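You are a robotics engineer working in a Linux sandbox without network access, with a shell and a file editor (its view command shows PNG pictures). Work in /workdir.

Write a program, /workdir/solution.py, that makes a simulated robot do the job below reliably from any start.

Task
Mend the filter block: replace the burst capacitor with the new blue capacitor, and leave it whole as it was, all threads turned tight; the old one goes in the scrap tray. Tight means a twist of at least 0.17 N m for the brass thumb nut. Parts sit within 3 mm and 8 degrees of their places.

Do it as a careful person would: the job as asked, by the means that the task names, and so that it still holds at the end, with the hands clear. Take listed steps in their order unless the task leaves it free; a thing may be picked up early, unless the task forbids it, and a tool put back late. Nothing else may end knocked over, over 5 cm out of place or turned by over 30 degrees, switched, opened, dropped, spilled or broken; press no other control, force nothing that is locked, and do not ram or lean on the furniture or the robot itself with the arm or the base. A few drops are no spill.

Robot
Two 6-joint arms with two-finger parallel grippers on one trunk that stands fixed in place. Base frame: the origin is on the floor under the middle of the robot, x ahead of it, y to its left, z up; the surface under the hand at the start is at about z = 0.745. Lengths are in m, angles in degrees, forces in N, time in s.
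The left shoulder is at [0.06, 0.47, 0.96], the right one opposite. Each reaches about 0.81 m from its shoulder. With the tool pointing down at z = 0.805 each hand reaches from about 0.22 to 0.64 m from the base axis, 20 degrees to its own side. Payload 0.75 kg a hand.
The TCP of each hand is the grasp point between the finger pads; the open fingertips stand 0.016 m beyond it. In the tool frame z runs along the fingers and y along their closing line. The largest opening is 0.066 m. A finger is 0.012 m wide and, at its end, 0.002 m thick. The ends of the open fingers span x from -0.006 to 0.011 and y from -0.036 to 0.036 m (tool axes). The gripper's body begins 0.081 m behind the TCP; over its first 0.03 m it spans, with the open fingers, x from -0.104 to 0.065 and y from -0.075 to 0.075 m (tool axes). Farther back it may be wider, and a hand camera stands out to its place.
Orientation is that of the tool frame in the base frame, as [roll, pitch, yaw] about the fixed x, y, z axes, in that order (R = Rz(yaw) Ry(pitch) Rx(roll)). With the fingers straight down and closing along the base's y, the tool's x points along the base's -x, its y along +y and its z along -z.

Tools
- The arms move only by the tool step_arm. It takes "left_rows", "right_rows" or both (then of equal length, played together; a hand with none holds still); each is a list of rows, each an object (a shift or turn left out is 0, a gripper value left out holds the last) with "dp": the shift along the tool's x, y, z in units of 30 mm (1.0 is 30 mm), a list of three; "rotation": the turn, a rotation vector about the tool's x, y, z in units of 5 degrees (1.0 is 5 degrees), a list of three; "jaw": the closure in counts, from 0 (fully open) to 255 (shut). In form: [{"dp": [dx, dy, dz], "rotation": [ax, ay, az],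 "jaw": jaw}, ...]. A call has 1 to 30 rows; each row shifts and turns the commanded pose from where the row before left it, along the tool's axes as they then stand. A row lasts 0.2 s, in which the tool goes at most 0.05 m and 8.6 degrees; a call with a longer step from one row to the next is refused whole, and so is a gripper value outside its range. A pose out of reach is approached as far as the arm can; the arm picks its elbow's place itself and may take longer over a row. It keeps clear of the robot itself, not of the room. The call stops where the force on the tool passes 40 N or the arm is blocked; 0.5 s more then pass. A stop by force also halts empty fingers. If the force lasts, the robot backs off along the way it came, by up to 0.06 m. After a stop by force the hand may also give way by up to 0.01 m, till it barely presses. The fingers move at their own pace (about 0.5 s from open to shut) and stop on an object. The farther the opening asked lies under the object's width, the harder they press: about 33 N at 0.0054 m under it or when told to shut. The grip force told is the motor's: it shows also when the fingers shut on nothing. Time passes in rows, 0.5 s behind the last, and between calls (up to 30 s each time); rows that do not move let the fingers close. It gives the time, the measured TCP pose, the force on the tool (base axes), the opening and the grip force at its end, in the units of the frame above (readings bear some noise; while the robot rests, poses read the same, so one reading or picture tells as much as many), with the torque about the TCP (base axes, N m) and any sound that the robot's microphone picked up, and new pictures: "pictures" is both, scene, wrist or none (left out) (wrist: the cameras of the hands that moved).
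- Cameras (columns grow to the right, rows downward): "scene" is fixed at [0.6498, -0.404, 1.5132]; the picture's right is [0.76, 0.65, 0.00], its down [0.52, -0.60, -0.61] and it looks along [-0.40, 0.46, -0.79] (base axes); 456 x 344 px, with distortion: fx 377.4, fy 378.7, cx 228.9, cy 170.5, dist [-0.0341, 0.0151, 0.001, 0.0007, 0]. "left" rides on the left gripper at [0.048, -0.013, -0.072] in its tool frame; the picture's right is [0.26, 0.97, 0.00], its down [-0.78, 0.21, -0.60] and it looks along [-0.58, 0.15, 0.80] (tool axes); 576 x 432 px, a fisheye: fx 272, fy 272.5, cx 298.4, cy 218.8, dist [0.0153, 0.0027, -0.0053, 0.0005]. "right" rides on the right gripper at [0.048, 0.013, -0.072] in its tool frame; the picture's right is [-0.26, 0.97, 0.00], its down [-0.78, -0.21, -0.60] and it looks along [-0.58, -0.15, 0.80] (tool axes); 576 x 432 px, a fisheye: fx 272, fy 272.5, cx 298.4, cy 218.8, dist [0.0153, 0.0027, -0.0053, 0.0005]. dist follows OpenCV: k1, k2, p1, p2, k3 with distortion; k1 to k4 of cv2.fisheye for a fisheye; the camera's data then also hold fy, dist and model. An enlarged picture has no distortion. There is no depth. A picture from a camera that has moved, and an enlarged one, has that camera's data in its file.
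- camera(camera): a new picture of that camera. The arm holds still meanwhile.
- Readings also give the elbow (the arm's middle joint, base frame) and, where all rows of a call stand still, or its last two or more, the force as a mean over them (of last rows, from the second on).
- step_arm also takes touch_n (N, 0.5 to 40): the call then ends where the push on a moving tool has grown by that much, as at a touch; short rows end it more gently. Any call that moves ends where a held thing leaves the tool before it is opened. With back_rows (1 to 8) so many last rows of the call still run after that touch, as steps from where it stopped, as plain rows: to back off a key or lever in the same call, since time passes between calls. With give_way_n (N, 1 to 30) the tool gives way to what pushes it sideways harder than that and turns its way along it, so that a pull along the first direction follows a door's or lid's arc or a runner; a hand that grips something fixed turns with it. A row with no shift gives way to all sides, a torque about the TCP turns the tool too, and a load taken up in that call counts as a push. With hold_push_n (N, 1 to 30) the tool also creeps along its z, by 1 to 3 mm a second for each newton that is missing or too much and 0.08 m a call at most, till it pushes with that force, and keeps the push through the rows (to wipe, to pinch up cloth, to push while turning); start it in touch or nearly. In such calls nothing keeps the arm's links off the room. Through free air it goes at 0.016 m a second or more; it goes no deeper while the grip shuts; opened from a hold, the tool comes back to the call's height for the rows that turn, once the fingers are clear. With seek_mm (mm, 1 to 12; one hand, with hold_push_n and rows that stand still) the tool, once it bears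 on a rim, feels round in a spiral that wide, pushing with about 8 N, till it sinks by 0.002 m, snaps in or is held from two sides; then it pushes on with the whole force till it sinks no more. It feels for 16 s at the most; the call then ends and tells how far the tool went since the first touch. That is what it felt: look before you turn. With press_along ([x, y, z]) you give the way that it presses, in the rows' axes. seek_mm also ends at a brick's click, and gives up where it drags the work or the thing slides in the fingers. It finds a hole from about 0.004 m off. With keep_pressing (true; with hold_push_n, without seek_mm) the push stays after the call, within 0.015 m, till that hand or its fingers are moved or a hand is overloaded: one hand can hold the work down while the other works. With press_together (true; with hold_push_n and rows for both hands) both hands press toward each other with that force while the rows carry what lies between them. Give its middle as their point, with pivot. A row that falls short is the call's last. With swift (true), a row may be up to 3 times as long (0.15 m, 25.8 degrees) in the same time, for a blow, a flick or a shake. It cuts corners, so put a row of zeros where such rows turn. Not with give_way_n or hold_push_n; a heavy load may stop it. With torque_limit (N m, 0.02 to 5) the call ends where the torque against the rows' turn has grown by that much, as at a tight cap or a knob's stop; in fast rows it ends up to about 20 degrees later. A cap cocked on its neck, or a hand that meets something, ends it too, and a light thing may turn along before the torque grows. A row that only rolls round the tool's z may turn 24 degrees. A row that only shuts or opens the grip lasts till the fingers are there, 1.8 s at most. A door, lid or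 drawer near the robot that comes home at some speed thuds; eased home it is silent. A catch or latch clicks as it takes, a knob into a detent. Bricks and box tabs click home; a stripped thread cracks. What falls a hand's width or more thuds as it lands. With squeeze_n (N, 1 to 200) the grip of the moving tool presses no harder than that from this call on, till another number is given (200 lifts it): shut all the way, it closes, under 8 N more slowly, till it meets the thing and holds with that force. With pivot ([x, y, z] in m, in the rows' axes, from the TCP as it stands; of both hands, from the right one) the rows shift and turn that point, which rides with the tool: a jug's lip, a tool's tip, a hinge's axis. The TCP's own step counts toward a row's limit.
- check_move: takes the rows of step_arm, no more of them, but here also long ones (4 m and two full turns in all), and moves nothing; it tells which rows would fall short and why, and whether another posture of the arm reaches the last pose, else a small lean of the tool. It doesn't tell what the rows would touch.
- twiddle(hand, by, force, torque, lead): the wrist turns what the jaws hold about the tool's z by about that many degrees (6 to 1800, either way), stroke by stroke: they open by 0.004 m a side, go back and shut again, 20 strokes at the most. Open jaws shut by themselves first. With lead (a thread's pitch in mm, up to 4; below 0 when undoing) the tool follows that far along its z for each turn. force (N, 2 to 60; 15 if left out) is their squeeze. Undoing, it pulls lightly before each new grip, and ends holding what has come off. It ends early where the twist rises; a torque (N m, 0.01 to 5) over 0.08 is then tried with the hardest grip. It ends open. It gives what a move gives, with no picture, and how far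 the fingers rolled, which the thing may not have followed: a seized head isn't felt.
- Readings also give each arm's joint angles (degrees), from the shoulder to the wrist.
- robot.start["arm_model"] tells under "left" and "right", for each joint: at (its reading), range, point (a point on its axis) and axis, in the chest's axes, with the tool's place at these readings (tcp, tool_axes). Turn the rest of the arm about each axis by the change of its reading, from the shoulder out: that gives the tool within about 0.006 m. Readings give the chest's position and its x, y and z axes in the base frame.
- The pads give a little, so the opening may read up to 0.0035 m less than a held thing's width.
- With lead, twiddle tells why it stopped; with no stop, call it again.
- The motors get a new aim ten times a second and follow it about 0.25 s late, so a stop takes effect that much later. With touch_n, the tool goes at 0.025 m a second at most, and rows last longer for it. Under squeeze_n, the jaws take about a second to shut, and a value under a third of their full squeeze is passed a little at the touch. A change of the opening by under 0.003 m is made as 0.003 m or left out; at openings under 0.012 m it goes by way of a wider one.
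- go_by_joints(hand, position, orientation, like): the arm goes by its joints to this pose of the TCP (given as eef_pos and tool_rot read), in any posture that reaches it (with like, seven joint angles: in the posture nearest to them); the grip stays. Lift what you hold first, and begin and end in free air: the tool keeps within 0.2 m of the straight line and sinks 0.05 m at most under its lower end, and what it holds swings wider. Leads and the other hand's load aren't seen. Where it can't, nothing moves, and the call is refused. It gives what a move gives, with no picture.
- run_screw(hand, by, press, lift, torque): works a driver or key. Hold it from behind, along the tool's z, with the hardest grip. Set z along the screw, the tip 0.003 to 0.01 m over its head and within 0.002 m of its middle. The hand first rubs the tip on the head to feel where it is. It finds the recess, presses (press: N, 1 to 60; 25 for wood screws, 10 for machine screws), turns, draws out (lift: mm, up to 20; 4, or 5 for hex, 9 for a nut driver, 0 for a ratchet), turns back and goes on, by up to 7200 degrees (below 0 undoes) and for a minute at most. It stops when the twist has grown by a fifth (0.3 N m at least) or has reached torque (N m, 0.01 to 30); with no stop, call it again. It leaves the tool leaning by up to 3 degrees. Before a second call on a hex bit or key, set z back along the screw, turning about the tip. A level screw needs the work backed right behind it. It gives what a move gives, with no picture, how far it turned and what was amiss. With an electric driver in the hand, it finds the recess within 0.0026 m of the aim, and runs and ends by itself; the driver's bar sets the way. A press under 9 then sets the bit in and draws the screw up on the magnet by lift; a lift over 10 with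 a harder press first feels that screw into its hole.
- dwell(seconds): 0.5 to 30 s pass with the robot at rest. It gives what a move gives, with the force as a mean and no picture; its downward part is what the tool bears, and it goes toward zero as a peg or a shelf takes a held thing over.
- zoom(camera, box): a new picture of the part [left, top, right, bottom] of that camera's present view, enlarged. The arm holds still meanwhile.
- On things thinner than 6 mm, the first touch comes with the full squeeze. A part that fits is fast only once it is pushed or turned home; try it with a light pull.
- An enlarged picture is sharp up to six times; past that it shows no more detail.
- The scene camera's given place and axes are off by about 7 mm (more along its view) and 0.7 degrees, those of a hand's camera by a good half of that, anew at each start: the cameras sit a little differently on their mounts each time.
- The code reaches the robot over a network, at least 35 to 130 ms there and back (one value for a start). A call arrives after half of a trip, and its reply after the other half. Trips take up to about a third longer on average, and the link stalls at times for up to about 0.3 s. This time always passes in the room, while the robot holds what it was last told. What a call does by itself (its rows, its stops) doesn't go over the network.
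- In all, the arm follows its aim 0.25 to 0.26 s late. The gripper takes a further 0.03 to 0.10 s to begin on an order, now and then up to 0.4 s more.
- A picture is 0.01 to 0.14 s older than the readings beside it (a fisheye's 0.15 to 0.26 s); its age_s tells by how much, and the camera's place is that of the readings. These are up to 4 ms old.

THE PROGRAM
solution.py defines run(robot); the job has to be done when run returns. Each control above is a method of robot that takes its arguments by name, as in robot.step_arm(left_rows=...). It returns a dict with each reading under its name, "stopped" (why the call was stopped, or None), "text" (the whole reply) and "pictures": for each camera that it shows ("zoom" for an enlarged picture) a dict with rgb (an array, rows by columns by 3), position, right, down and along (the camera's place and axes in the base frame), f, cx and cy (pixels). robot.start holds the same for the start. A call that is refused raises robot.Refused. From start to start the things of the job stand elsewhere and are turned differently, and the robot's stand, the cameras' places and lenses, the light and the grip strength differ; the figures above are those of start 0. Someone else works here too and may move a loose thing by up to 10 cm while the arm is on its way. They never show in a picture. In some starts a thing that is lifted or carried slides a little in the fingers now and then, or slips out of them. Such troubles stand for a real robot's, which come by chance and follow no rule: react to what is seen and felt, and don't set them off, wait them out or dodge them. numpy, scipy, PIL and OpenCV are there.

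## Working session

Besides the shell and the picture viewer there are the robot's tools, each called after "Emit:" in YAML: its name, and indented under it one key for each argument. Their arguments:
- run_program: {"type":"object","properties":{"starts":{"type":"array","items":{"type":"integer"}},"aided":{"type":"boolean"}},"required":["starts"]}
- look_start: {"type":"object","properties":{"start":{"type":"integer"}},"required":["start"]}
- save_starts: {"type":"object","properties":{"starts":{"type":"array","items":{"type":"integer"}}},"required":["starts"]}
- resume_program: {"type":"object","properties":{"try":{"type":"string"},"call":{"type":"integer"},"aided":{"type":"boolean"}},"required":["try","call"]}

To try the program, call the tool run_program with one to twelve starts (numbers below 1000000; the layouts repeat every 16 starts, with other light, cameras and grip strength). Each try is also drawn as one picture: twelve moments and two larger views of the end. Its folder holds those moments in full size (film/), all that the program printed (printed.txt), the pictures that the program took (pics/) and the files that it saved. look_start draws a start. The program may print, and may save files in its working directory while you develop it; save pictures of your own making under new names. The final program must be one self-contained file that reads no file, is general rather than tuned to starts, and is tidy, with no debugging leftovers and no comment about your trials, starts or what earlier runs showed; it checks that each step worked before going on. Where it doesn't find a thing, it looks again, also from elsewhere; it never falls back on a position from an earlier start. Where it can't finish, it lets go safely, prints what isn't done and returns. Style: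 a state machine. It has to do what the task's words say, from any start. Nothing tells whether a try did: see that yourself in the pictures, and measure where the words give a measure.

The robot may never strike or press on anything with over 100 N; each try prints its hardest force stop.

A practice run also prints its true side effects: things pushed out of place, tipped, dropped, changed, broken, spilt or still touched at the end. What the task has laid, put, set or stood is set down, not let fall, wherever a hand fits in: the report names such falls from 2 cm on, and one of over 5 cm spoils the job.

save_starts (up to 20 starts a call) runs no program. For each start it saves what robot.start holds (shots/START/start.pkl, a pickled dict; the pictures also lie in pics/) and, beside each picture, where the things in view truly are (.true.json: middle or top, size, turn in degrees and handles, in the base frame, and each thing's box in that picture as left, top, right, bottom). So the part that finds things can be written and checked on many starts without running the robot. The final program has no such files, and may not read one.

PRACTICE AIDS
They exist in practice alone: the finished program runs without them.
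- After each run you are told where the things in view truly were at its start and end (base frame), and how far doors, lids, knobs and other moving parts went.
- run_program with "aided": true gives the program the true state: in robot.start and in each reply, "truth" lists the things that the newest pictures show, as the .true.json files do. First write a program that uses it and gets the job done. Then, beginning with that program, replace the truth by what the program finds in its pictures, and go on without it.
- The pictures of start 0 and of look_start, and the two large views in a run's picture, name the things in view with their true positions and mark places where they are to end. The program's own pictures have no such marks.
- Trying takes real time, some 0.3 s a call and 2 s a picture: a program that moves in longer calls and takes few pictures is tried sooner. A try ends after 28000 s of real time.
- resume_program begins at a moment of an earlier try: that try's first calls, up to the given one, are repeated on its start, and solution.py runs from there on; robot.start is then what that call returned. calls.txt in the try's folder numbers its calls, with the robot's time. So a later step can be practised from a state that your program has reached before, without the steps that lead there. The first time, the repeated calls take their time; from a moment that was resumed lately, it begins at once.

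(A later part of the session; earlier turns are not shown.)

View /tmp/m_scene.png

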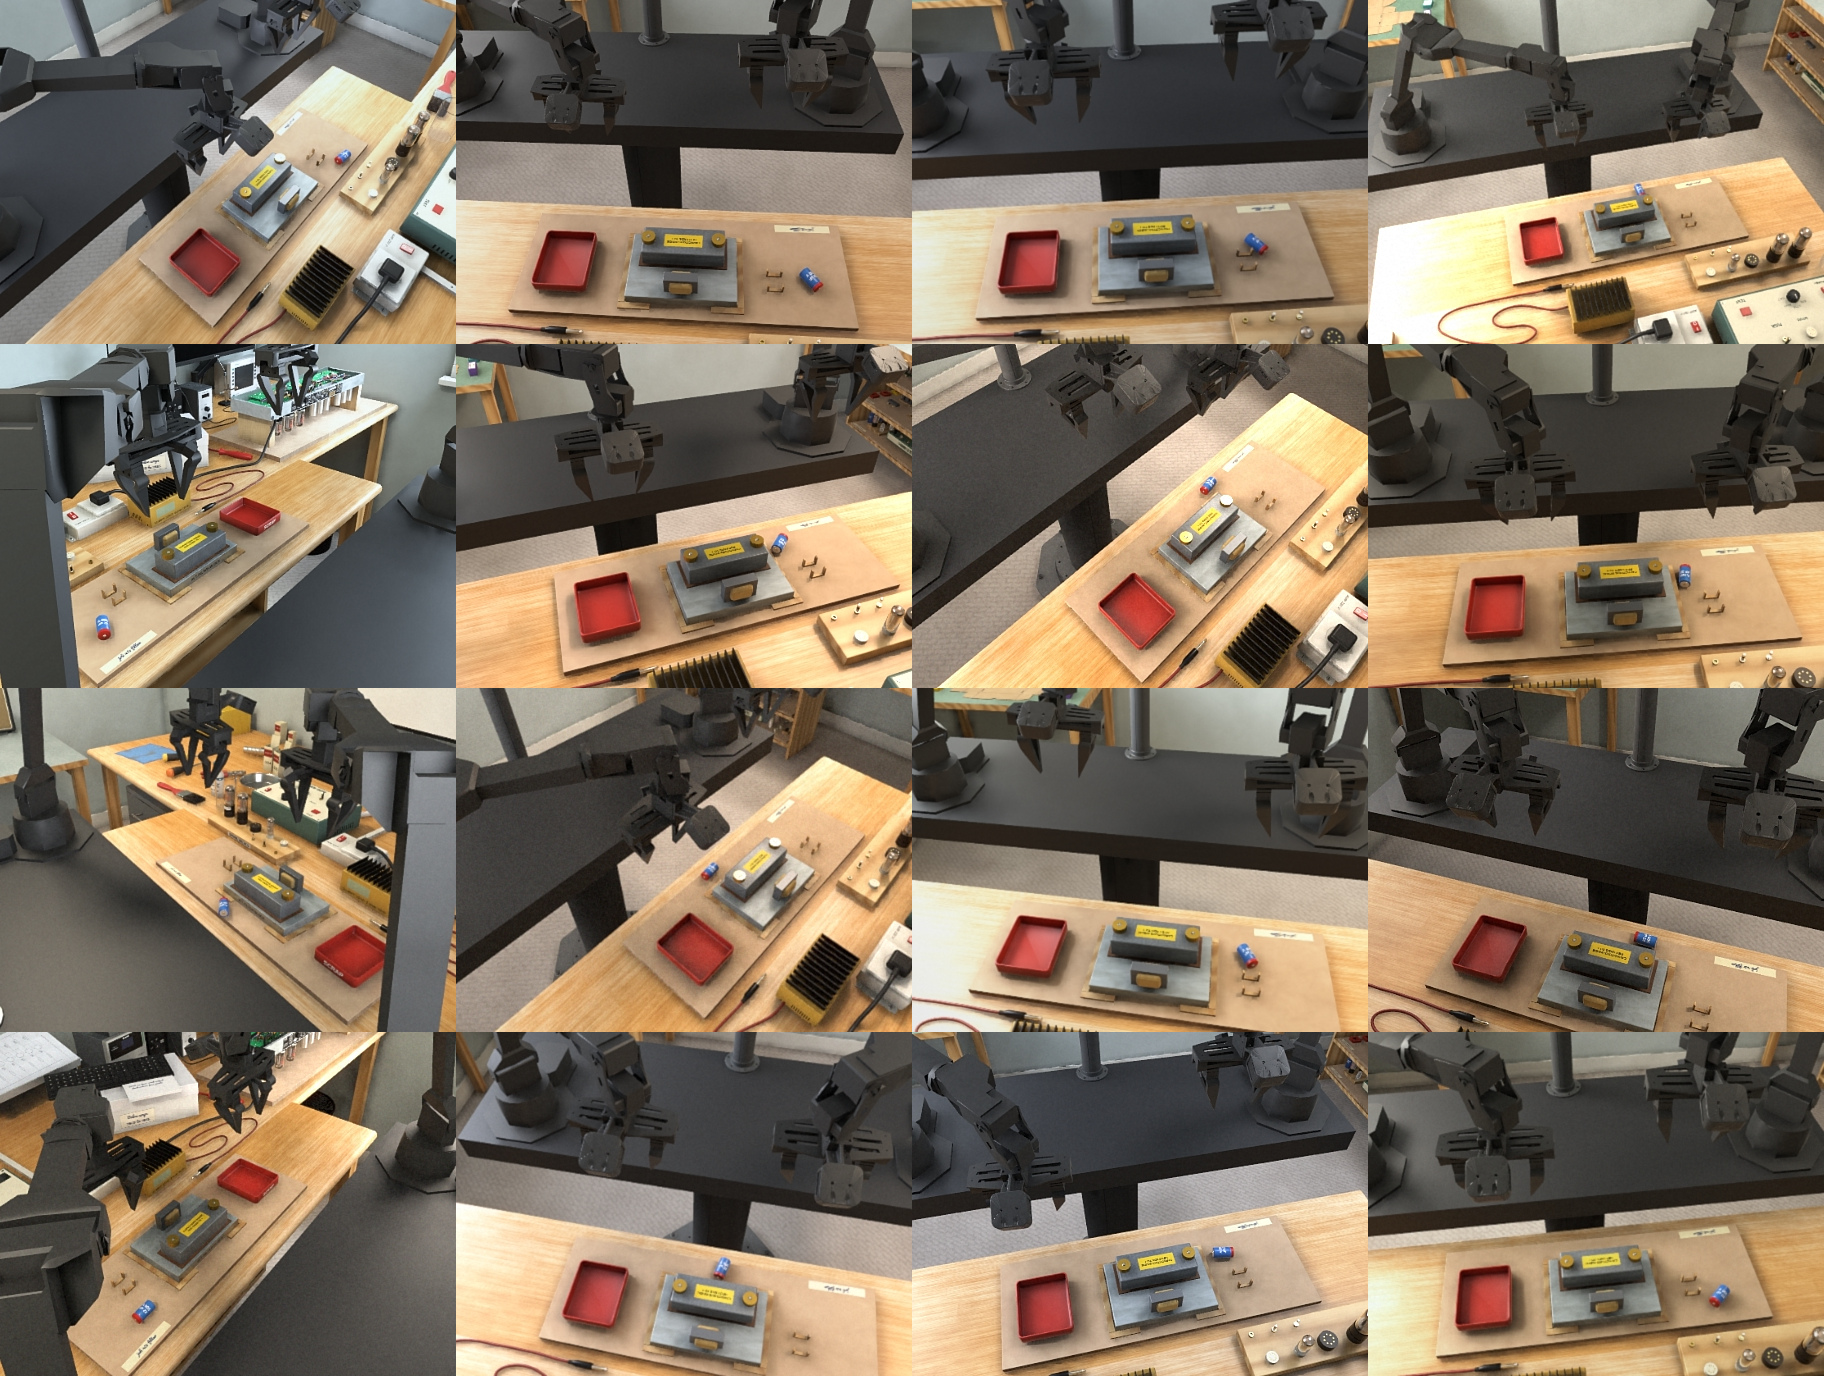

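View /tmp/m_left.png

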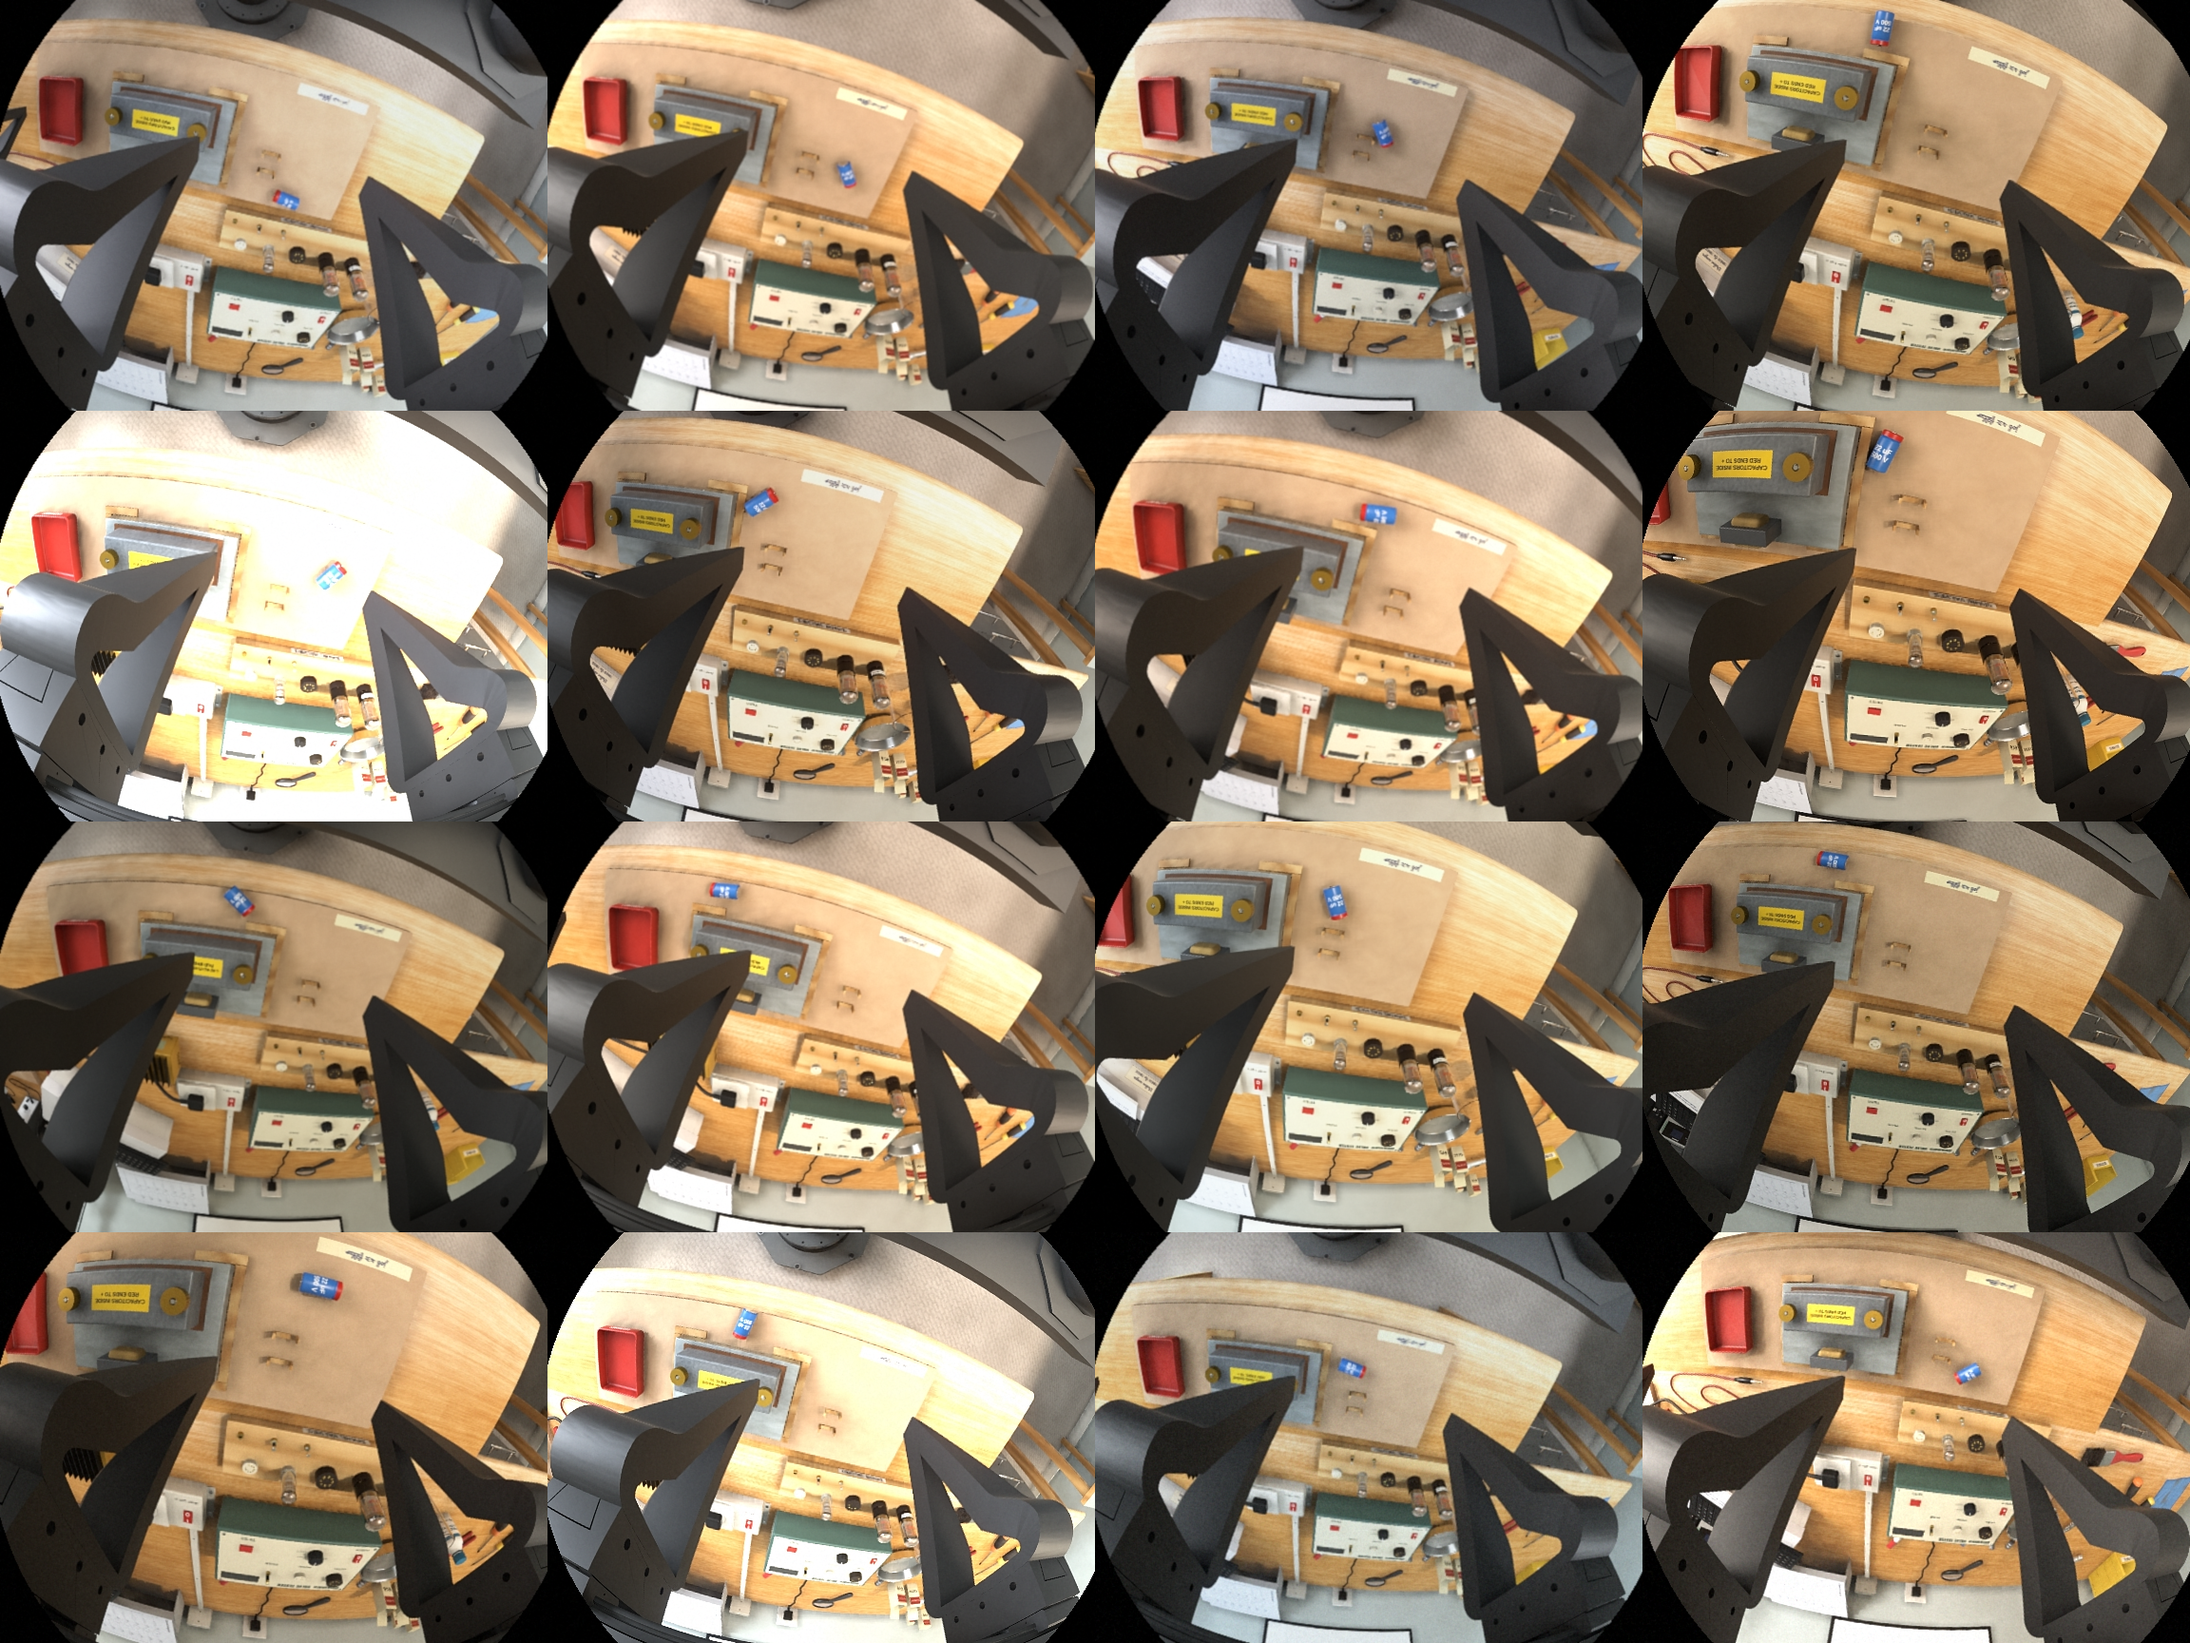

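```bash
cd /workdir; python3 -c "
import pickle
for i in range(16):
    s=pickle.load(open(f'shots/{i}/start.pkl','rb'))
    print(i,s['left_eef_pos'],s['left_tool_rot'],s['right_eef_pos'],s['right_tool_rot'],s['chest position'],s['pictures']['scene']['position'],s['pictures']['left']['f'],s['pictures']['left']['cx'],s['pictures']['left']['dist'], s['arm_model']['left']['point'][1])
"; python3 -c "
from PIL import Image
Image.open('/workdir/shots/0/pics/000_right.png').crop((300,20,576,220)).resize((1380,1000),Image.BICUBIC).save('/tmp/a.png')"
```

```text
0 [0.3052, 0.1794, 1.0667] [179.1, -0.8, 179.8] [0.3383, -0.0973, 0.9751] [-179.1, -0.7, -179.6] [-0.0, -0.0, 0.9601] [ 0.6498 -0.404   1.5132] 272.0 298.4 [ 0.0153  0.0027 -0.0053  0.0005] [0.06, 0.47, 0.0]
1 [0.3752, 0.2852, 1.068] [179.3, -1.1, 179.9] [0.3491, -0.0421, 0.9737] [-178.8, -0.8, -179.6] [0.0001, 0.0, 0.9601] [0.9533 0.1665 1.4999] 272.0 298.4 [ 0.0153  0.0027 -0.0053  0.0005] [0.06, 0.47, 0.0]
2 [0.2992, 0.19, 1.0914] [179.1, -0.8, 179.8] [0.3312, -0.1213, 1.0447] [-179.0, -0.8, -179.7] [0.0, 0.0002, 0.96] [ 0.8722 -0.0234  1.4714] 272.0 298.4 [ 0.0153  0.0027 -0.0053  0.0005] [0.06, 0.47, 0.0]
3 [0.4098, 0.2307, 1.0154] [179.3, -1.0, 179.9] [0.3444, -0.0732, 1.0002] [-178.9, -0.9, -179.7] [-0.0001, -0.0001, 0.9599] [ 1.1148 -0.1597  1.7126] 272.0 298.4 [ 0.0153  0.0027 -0.0053  0.0005] [0.06, 0.47, 0.0]
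4 [0.3279, 0.1314, 1.0188] [179.0, -0.9, 179.8] [0.3119, -0.1673, 1.0959] [-179.1, -0.7, -179.9] [0.0, 0.0002, 0.9601] [-0.1266  0.5078  1.3319] 272.0 298.4 [ 0.0153  0.0027 -0.0053  0.0005] [0.06, 0.47, 0.0]
5 [0.3132, 0.3399, 1.0355] [179.5, -1.0, 179.9] [0.3473, -0.0522, 0.974] [-178.9, -0.8, -179.6] [0.0, -0.0, 0.96] [ 0.9061 -0.1063  1.3717] 272.0 298.4 [ 0.0153  0.0027 -0.0053  0.0005] [0.06, 0.47, 0.0]
6 [0.3262, 0.1376, 1.0078] [179.1, -0.7, 179.8] [0.2712, -0.1003, 1.0716] [-178.9, -0.6, -179.8] [-0.0002, -0.0, 0.96] [ 0.6548 -0.3998  1.5357] 272.0 298.4 [ 0.0153  0.0027 -0.0053  0.0005] [0.06, 0.47, 0.0]
7 [0.3881, 0.1534, 0.9751] [179.1, -0.9, 179.8] [0.3805, -0.17, 0.9754] [-179.2, -0.9, -179.8] [-0.0001, -0.0, 0.9599] [ 0.8708 -0.1011  1.4451] 272.0 298.4 [ 0.0153  0.0027 -0.0053  0.0005] [0.06, 0.47, 0.0]
8 [0.266, 0.1157, 1.0624] [178.9, -0.6, 179.8] [0.3322, -0.1184, 1.0372] [-179.0, -0.8, -179.6] [-0.0002, 0.0, 0.9598] [-0.1785 -0.5363  1.3694] 272.0 298.4 [ 0.0153  0.0027 -0.0053  0.0005] [0.06, 0.47, 0.0]
9 [0.3218, 0.2677, 1.0657] [179.3, -0.9, -180.0] [0.3502, -0.0225, 0.9739] [-178.9, -0.7, -179.5] [-0.0, 0.0001, 0.9601] [ 0.6759 -0.3295  1.4638] 272.0 298.4 [ 0.0153  0.0027 -0.0053  0.0005] [0.06, 0.47, 0.0]
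10 [0.3909, 0.3214, 1.0401] [179.5, -1.0, -180.0] [0.2825, -0.0564, 1.0541] [-178.9, -0.6, -179.7] [-0.0002, -0.0001, 0.96] [0.9328 0.1939 1.4192] 272.0 298.4 [ 0.0153  0.0027 -0.0053  0.0005] [0.06, 0.47, 0.0]
11 [0.3343, 0.2521, 1.0775] [179.3, -0.8, 179.9] [0.3427, -0.0812, 1.0401] [-178.9, -0.8, -179.6] [0.0001, -0.0001, 0.9601] [0.8124 0.2008 1.4768] 272.0 298.4 [ 0.0153  0.0027 -0.0053  0.0005] [0.06, 0.47, 0.0]
12 [0.3899, 0.1474, 0.9746] [179.1, -1.0, 179.8] [0.3268, -0.1326, 1.0296] [-179.1, -0.8, -179.7] [0.0, -0.0, 0.9599] [-0.071   0.4388  1.4685] 272.0 298.4 [ 0.0153  0.0027 -0.0053  0.0005] [0.06, 0.47, 0.0]
13 [0.3204, 0.1504, 1.0546] [179.1, -0.8, 179.9] [0.3287, -0.1287, 1.0484] [-179.1, -0.7, -179.7] [0.0001, -0.0, 0.9599] [0.7405 0.0444 1.5766] 272.0 298.4 [ 0.0153  0.0027 -0.0053  0.0005] [0.06, 0.47, 0.0]
14 [0.3023, 0.185, 1.0863] [179.2, -0.7, 179.9] [0.3806, -0.1707, 0.9752] [-179.1, -0.9, -179.7] [0.0001, -0.0002, 0.96] [ 0.8531 -0.1044  1.51  ] 272.0 298.4 [ 0.0153  0.0027 -0.0053  0.0005] [0.06, 0.47, 0.0]
15 [0.313, 0.1656, 1.1004] [179.2, -0.8, 179.8] [0.3336, -0.1142, 1.04] [-179.1, -0.7, -179.8] [0.0, 0.0001, 0.9599] [ 0.7808 -0.031   1.5268] 272.0 298.4 [ 0.0153  0.0027 -0.0053  0.0005] [0.06, 0.47, 0.0]
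```

View /tmp/a.png

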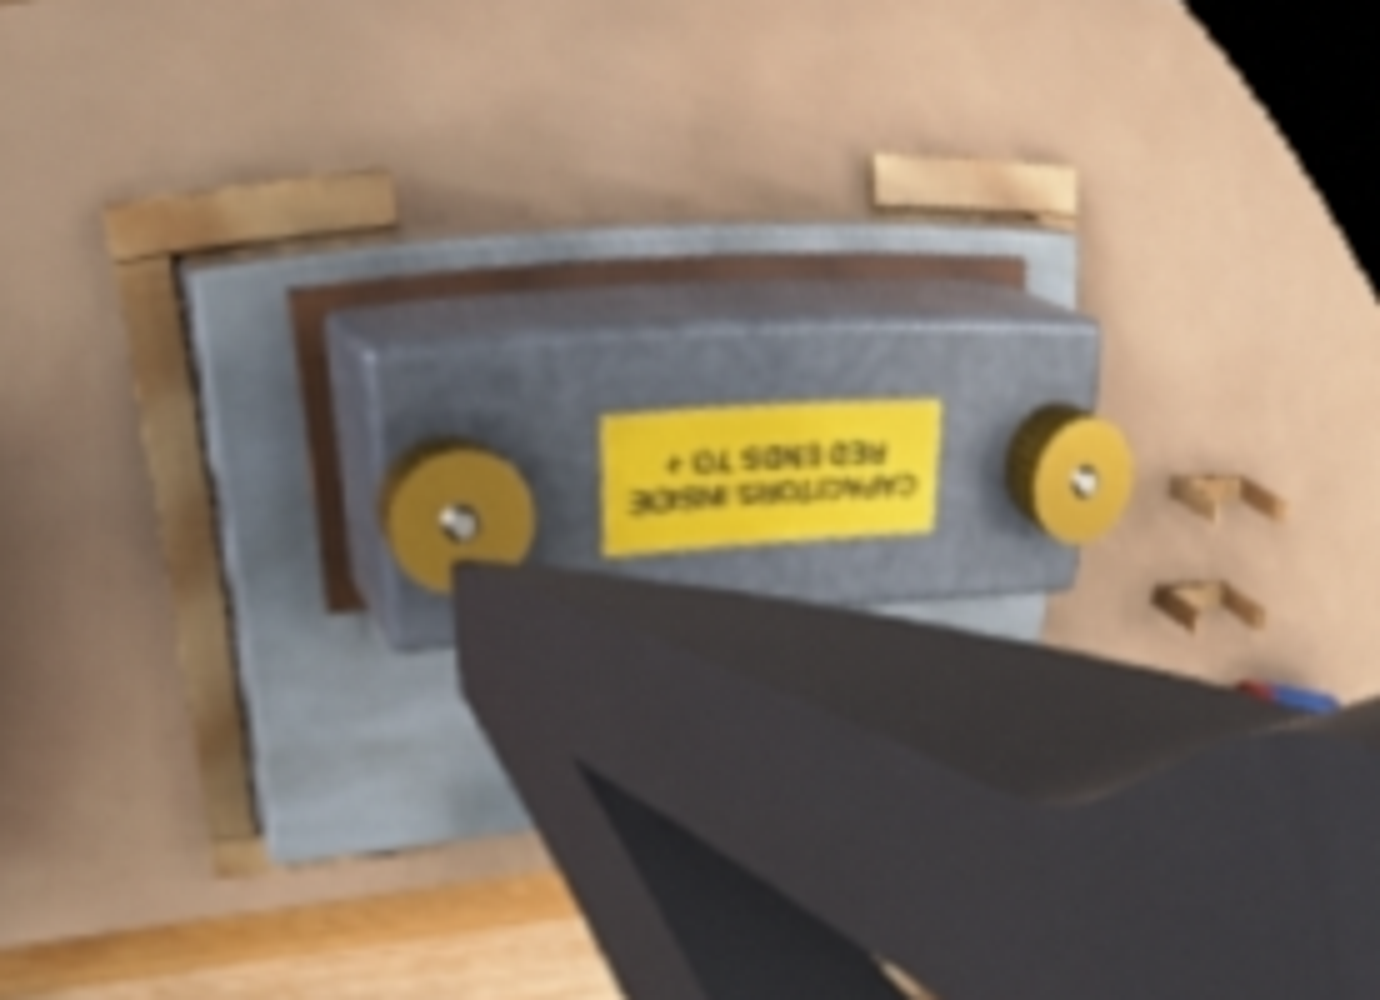

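```bash
mkdir -p /workdir/dev && cd /workdir/dev && cat > xlib.py <<'EOF'
import numpy as np, pickle, math
from scipy.spatial.transform import Rotation as Rot
np.set_printoptions(precision=4, suppress=True, linewidth=160)
def rpy(a): return Rot.from_euler('xyz', a, degrees=True).as_matrix()
def down(yaw=0.0): return rpy([180, 0, 180 + yaw])
class X:
    def __init__(s, robot):
        s.r = robot; s.last = robot.start; s.log = []; s.n = 0
    def pose(s, h):
        return np.array(s.last[h + '_eef_pos']), rpy(s.last[h + '_tool_rot'])
    def call(s, name, tag='', verbose=False, **kw):
        o = getattr(s.r, name)(**kw)
        if 'left_eef_pos' in o: s.last = o
        s.log.append((name, tag, {k: v for k, v in kw.items()}, o))
        if verbose: print('>>', name, tag, '\n', o['text'])
        return o
    def show(s, h, tag=''):
        o = s.last
        print(f"{tag:10s} t={o['time']:.1f} {h} p={o[h+'_eef_pos']} r={o[h+'_tool_rot']} F={o[h+'_ft_force']} T={o[h+'_wrist_torque']} gap={o[h+'_finger_gap']} gf={o[h+'_grasp_force']} stop={o['stopped']}")
    def rows(s, R0, dp, R1=None, step=0.03, astep=7.0, jaw=None, n=None):
        rv = Rot.from_matrix(R0.T @ R1).as_rotvec(degrees=True) if R1 is not None else np.zeros(3)
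        n = n or int(max(1, math.ceil(np.linalg.norm(dp) / step), math.ceil(np.linalg.norm(rv) / astep)))
        out = []; R = R0
        for i in range(n):
            row = {'dp': (R.T @ dp / n / 0.03).tolist(), 'rotation': (rv / n / 5).tolist()}
            if jaw is not None: row['jaw'] = jaw
            out.append(row); R = R @ Rot.from_rotvec(rv / n, degrees=True).as_matrix()
        return out
    def shift(s, h, dp, R1=None, step=0.03, jaw=None, n=None, tag='', verbose=False, **kw):
        p, R = s.pose(h)
        rows = s.rows(R, np.array(dp, float), R1, step, jaw=jaw, n=n)
        for i in range(0, len(rows), 30):
            o = s.call('step_arm', tag, verbose, **{h + '_rows': rows[i:i + 30]}, **kw)
            if o['stopped']: break
        s.show(h, tag)
        return o
    def goto(s, h, p1, R1=None, it=2, **kw):
        for i in range(it):
            p, R = s.pose(h)
            o = s.shift(h, np.array(p1) - p, R1, **kw)
        return o
    def jaw(s, h, j, **kw):
        o = s.call('step_arm', 'jaw', **{h + '_rows': [{'jaw': j}]}, **kw); s.show(h, 'jaw'); return o
    def cam(s, c, tag=''): return s.call('camera', tag, camera=c)
    def zoom(s, c, box, tag=''): return s.call('zoom', tag, camera=c, box=[int(b) for b in box])
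    def save(s, name='log.pkl'):
        pickle.dump(s.log, open(name, 'wb'))
EOF
cat > mk.sh <<'EOF'
#!/bin/bash
cat /workdir/dev/xlib.py - > /workdir/solution.py
EOF
chmod +x mk.sh; ./mk.sh <<'EOF'
def run(robot):
    x = X(robot)
    print(robot.start.keys()); print([a for a in dir(robot) if not a.startswith('_')])
    x.goto('right', [0.33, -0.25, 1.0], down(), verbose=True, it=1)
    x.goto('left', [0.40, 0.03, 0.93], down(), it=3)
    o = x.cam('left'); print(o['text']); print(o.keys()); print(o['truth'])
    o = x.zoom('left', [150, 0, 438, 216]); print(o['text']); print({k: (v if k != 'rgb' else v.shape) for k, v in o['pictures']['zoom'].items()})
    o = x.zoom('left', [250, 60, 346, 132]); print({k: (v if k != 'rgb' else v.shape) for k, v in o['pictures']['zoom'].items()})
    o = x.zoom('left', [100, 100, 500, 250]); print({k: (v if k != 'rgb' else v.shape) for k, v in o['pictures']['zoom'].items()})
    o = x.zoom('left', [0, 0, 576, 432]); print({k: (v if k != 'rgb' else v.shape) for k, v in o['pictures']['zoom'].items()})
    for i in range(4): x.shift('left', [0, 0, 0], tag='zero')
    for d in [0.001] * 6 + [-0.001] * 8: x.shift('left', [d, 0, 0], tag='x%g' % d)
    for d in [0.001] * 6 + [-0.001] * 8: x.shift('left', [0, d, 0], tag='y%g' % d)
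    for d in [0.001] * 8 + [-0.001] * 10: x.shift('left', [0, 0, d], tag='z%g' % d)
    x.goto('left', [0.375, 0.094, 0.86], down(), it=3)
    x.cam('left'); x.cam('scene')
    x.jaw('left', 255); x.cam('left'); x.zoom('left', [250, 150, 346, 222])
    x.jaw('left', 128); x.cam('left')
    x.save()
EOF
```

```text
(no output)
```

Emit:
run_program:
  starts: [0]
  aided: true

```text
start 0: the program ran to its end; ended at 51 s after 69 calls; force stops 0; side effects: none; picture: runs/002_start0/film.png
truly, at the start (base frame, m): grey filter cover middle [0.375, 0.03, 0.8], turned -90.0 degrees; blue capacitor middle [0.472, 0.245, 0.768], turned 171.0 degrees; brass thumb nut middle [0.375, 0.094, 0.823], turned -90.0 degrees; brass thumb nut middle [0.375, -0.034, 0.823], turned -90.0 degrees; scrap tray top [0.398, -0.195, 0.761], turned -90.0 degrees; scrap tray middle [0.398, -0.195, 0.769], turned -90.0 degrees; filter block middle [0.403, 0.03, 0.793], turned -90.0 degrees; filter board middle [0.388, 0.03, 0.761], turned -90.0 degrees; speaker plug middle [0.528, -0.17, 0.752], turned -177.0 degrees; dummy load middle [0.608, -0.09, 0.781], turned -90.0 degrees; speaker lead middle [0.574, -0.315, 0.748]; spare preamp valve middle [0.585, 0.245, 0.798], turned -90.0 degrees; spare rectifier valve middle [0.58, 0.36, 0.815], turned -90.0 degrees; amplifier plug middle [0.705, 0.022, 0.793], turned -90.0 degrees; valve rack middle [0.565, 0.3, 0.756], turned -90.0 degrees; spare power valve middle [0.58, 0.42, 0.817], turned -90.0 degrees
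truly, at the end (base frame, m): grey filter cover middle [0.375, 0.03, 0.8], turned -90.0 degrees; blue capacitor middle [0.472, 0.245, 0.768], turned 171.0 degrees; brass thumb nut middle [0.375, 0.094, 0.823], turned -90.0 degrees; brass thumb nut middle [0.375, -0.034, 0.823], turned -90.0 degrees; scrap tray top [0.398, -0.195, 0.761], turned -90.0 degrees; filter block middle [0.403, 0.03, 0.793], turned -90.0 degrees; filter board middle [0.388, 0.03, 0.761], turned -90.0 degrees; scrap tray middle [0.398, -0.195, 0.769], turned -90.0 degrees; spare preamp valve middle [0.585, 0.245, 0.798], turned -90.0 degrees; valve rack middle [0.565, 0.3, 0.756], turned -90.0 degrees; dummy load middle [0.608, -0.09, 0.781], turned -90.0 degrees; speaker plug middle [0.528, -0.17, 0.752], turned -177.0 degrees; spare rectifier valve middle [0.58, 0.36, 0.815], turned -90.0 degrees; bench outlet switch middle [0.709, 0.1, 0.784], turned to -12.0 degrees (shut -12.0, open 12.0); amplifier plug middle [0.705, 0.022, 0.793], turned -90.0 degrees; speaker lead middle [0.574, -0.315, 0.748]
truly, parts that move: bench outlet switch turns from -12 (shut) to 12 (open) degrees: -12 at the start, -12 to -12 on the way, -12 at the end; test button slides from 0 (shut) to 2 (open) mm: -0 at the start, -0 to -0 on the way, -0 at the end
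 180.0] F=[-2.8, 4.9, -1.4] T=[-0.07, -0.01, -0.01] gap=0.0661 gf=0.1 stop=None
z0.001     t=36.9 left p=[0.396, 0.0296, 0.9335] r=[179.6, -0.3, -180.0] F=[-2.6, 3.3, -2.6] T=[-0.03, 0.01, -0.05] gap=0.0661 gf=0.1 stop=None
z0.001     t=37.7 left p=[0.3963, 0.0295, 0.9345] r=[179.6, -0.2, -180.0] F=[-3.7, 5.3, -1.2] T=[-0.05, -0.02, -0.02] gap=0.0661 gf=0.1 stop=None
z-0.001    t=38.5 left p=[0.3963, 0.0294, 0.9346] r=[179.6, -0.2, -180.0] F=[-3.3, 4.3, -1.1] T=[-0.02, 0.01, -0.03] gap=0.0661 gf=0.1 stop=None
z-0.001    t=39.3 left p=[0.3965, 0.0291, 0.9347] r=[179.7, -0.2, 180.0] F=[-2.2, 3.6, -0.3] T=[0.03, 0.04, -0.05] gap=0.0661 gf=0.1 stop=None
z-0.001    t=40.1 left p=[0.3969, 0.0287, 0.9348] r=[179.8, -0.1, 180.0] F=[-2.6, 3.7, -1.0] T=[0.02, 0.01, -0.01] gap=0.0661 gf=0.1 stop=None
z-0.001    t=40.9 left p=[0.3976, 0.0277, 0.9346] r=[-179.9, 0.1, 180.0] F=[0.6, -0.5, 0.3] T=[-0.01, 0.04, 0.01] gap=0.0661 gf=0.2 stop=None
z-0.001    t=41.7 left p=[0.3977, 0.0275, 0.9345] r=[-179.9, 0.2, 180.0] F=[0.2, 0.1, 1.0] T=[0.03, 0.01, -0.05] gap=0.0661 gf=0.1 stop=None
z-0.001    t=42.5 left p=[0.3977, 0.0275, 0.9343] r=[-179.9, 0.1, 180.0] F=[-0.1, 1.3, 0.9] T=[0.02, -0.01, -0.03] gap=0.0661 gf=0.0 stop=None
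z-0.001    t=43.3 left p=[0.398, 0.0271, 0.9344] r=[-179.7, 0.3, 180.0] F=[1.2, -0.8, 0.1] T=[0.0, 0.02, -0.01] gap=0.0661 gf=0.0 stop=None
z-0.001    t=44.0 left p=[0.398, 0.027, 0.9342] r=[-179.7, 0.3, 180.0] F=[-0.2, 0.6, 0.6] T=[0.03, 0.06, 0.01] gap=0.0661 gf=0.0 stop=None
z-0.001    t=44.8 left p=[0.3983, 0.0265, 0.9332] r=[-179.6, 0.3, 180.0] F=[0.5, -0.6, 1.7] T=[0.03, 0.03, 0.0] gap=0.0661 gf=0.0 stop=None
z-0.001    t=45.6 left p=[0.398, 0.0265, 0.9311] r=[-179.7, 0.3, -180.0] F=[1.1, -0.1, 1.5] T=[0.03, 0.04, -0.02] gap=0.0661 gf=0.0 stop=None
           t=47.0 left p=[0.3718, 0.0925, 0.8501] r=[179.1, -0.7, -180.0] F=[3.1, -2.9, -0.9] T=[0.0, 0.05, 0.05] gap=0.0661 gf=0.1 stop=None
           t=47.8 left p=[0.3754, 0.0943, 0.8583] r=[179.9, 0.0, 180.0] F=[1.5, -3.2, -2.0] T=[-0.05, 0.0, 0.01] gap=0.0661 gf=0.1 stop=None
           t=48.6 left p=[0.3749, 0.0947, 0.8606] r=[179.9, 0.0, -179.9] F=[2.5, -2.6, -0.9] T=[-0.05, -0.02, 0.03] gap=0.0661 gf=0.1 stop=None
jaw        t=50.0 left p=[0.3753, 0.0944, 0.8618] r=[-179.8, 0.3, -179.9] F=[1.3, -2.5, -1.4] T=[-0.04, 0.01, 0.02] gap=0.0 gf=25.2 stop=None
jaw        t=51.2 left p=[0.3753, 0.0945, 0.8619] r=[-179.8, 0.3, -179.9] F=[2.3, -2.8, -1.3] T=[0.01, 0.02, 0.01] gap=0.0329 gf=0.1 stop=None
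```

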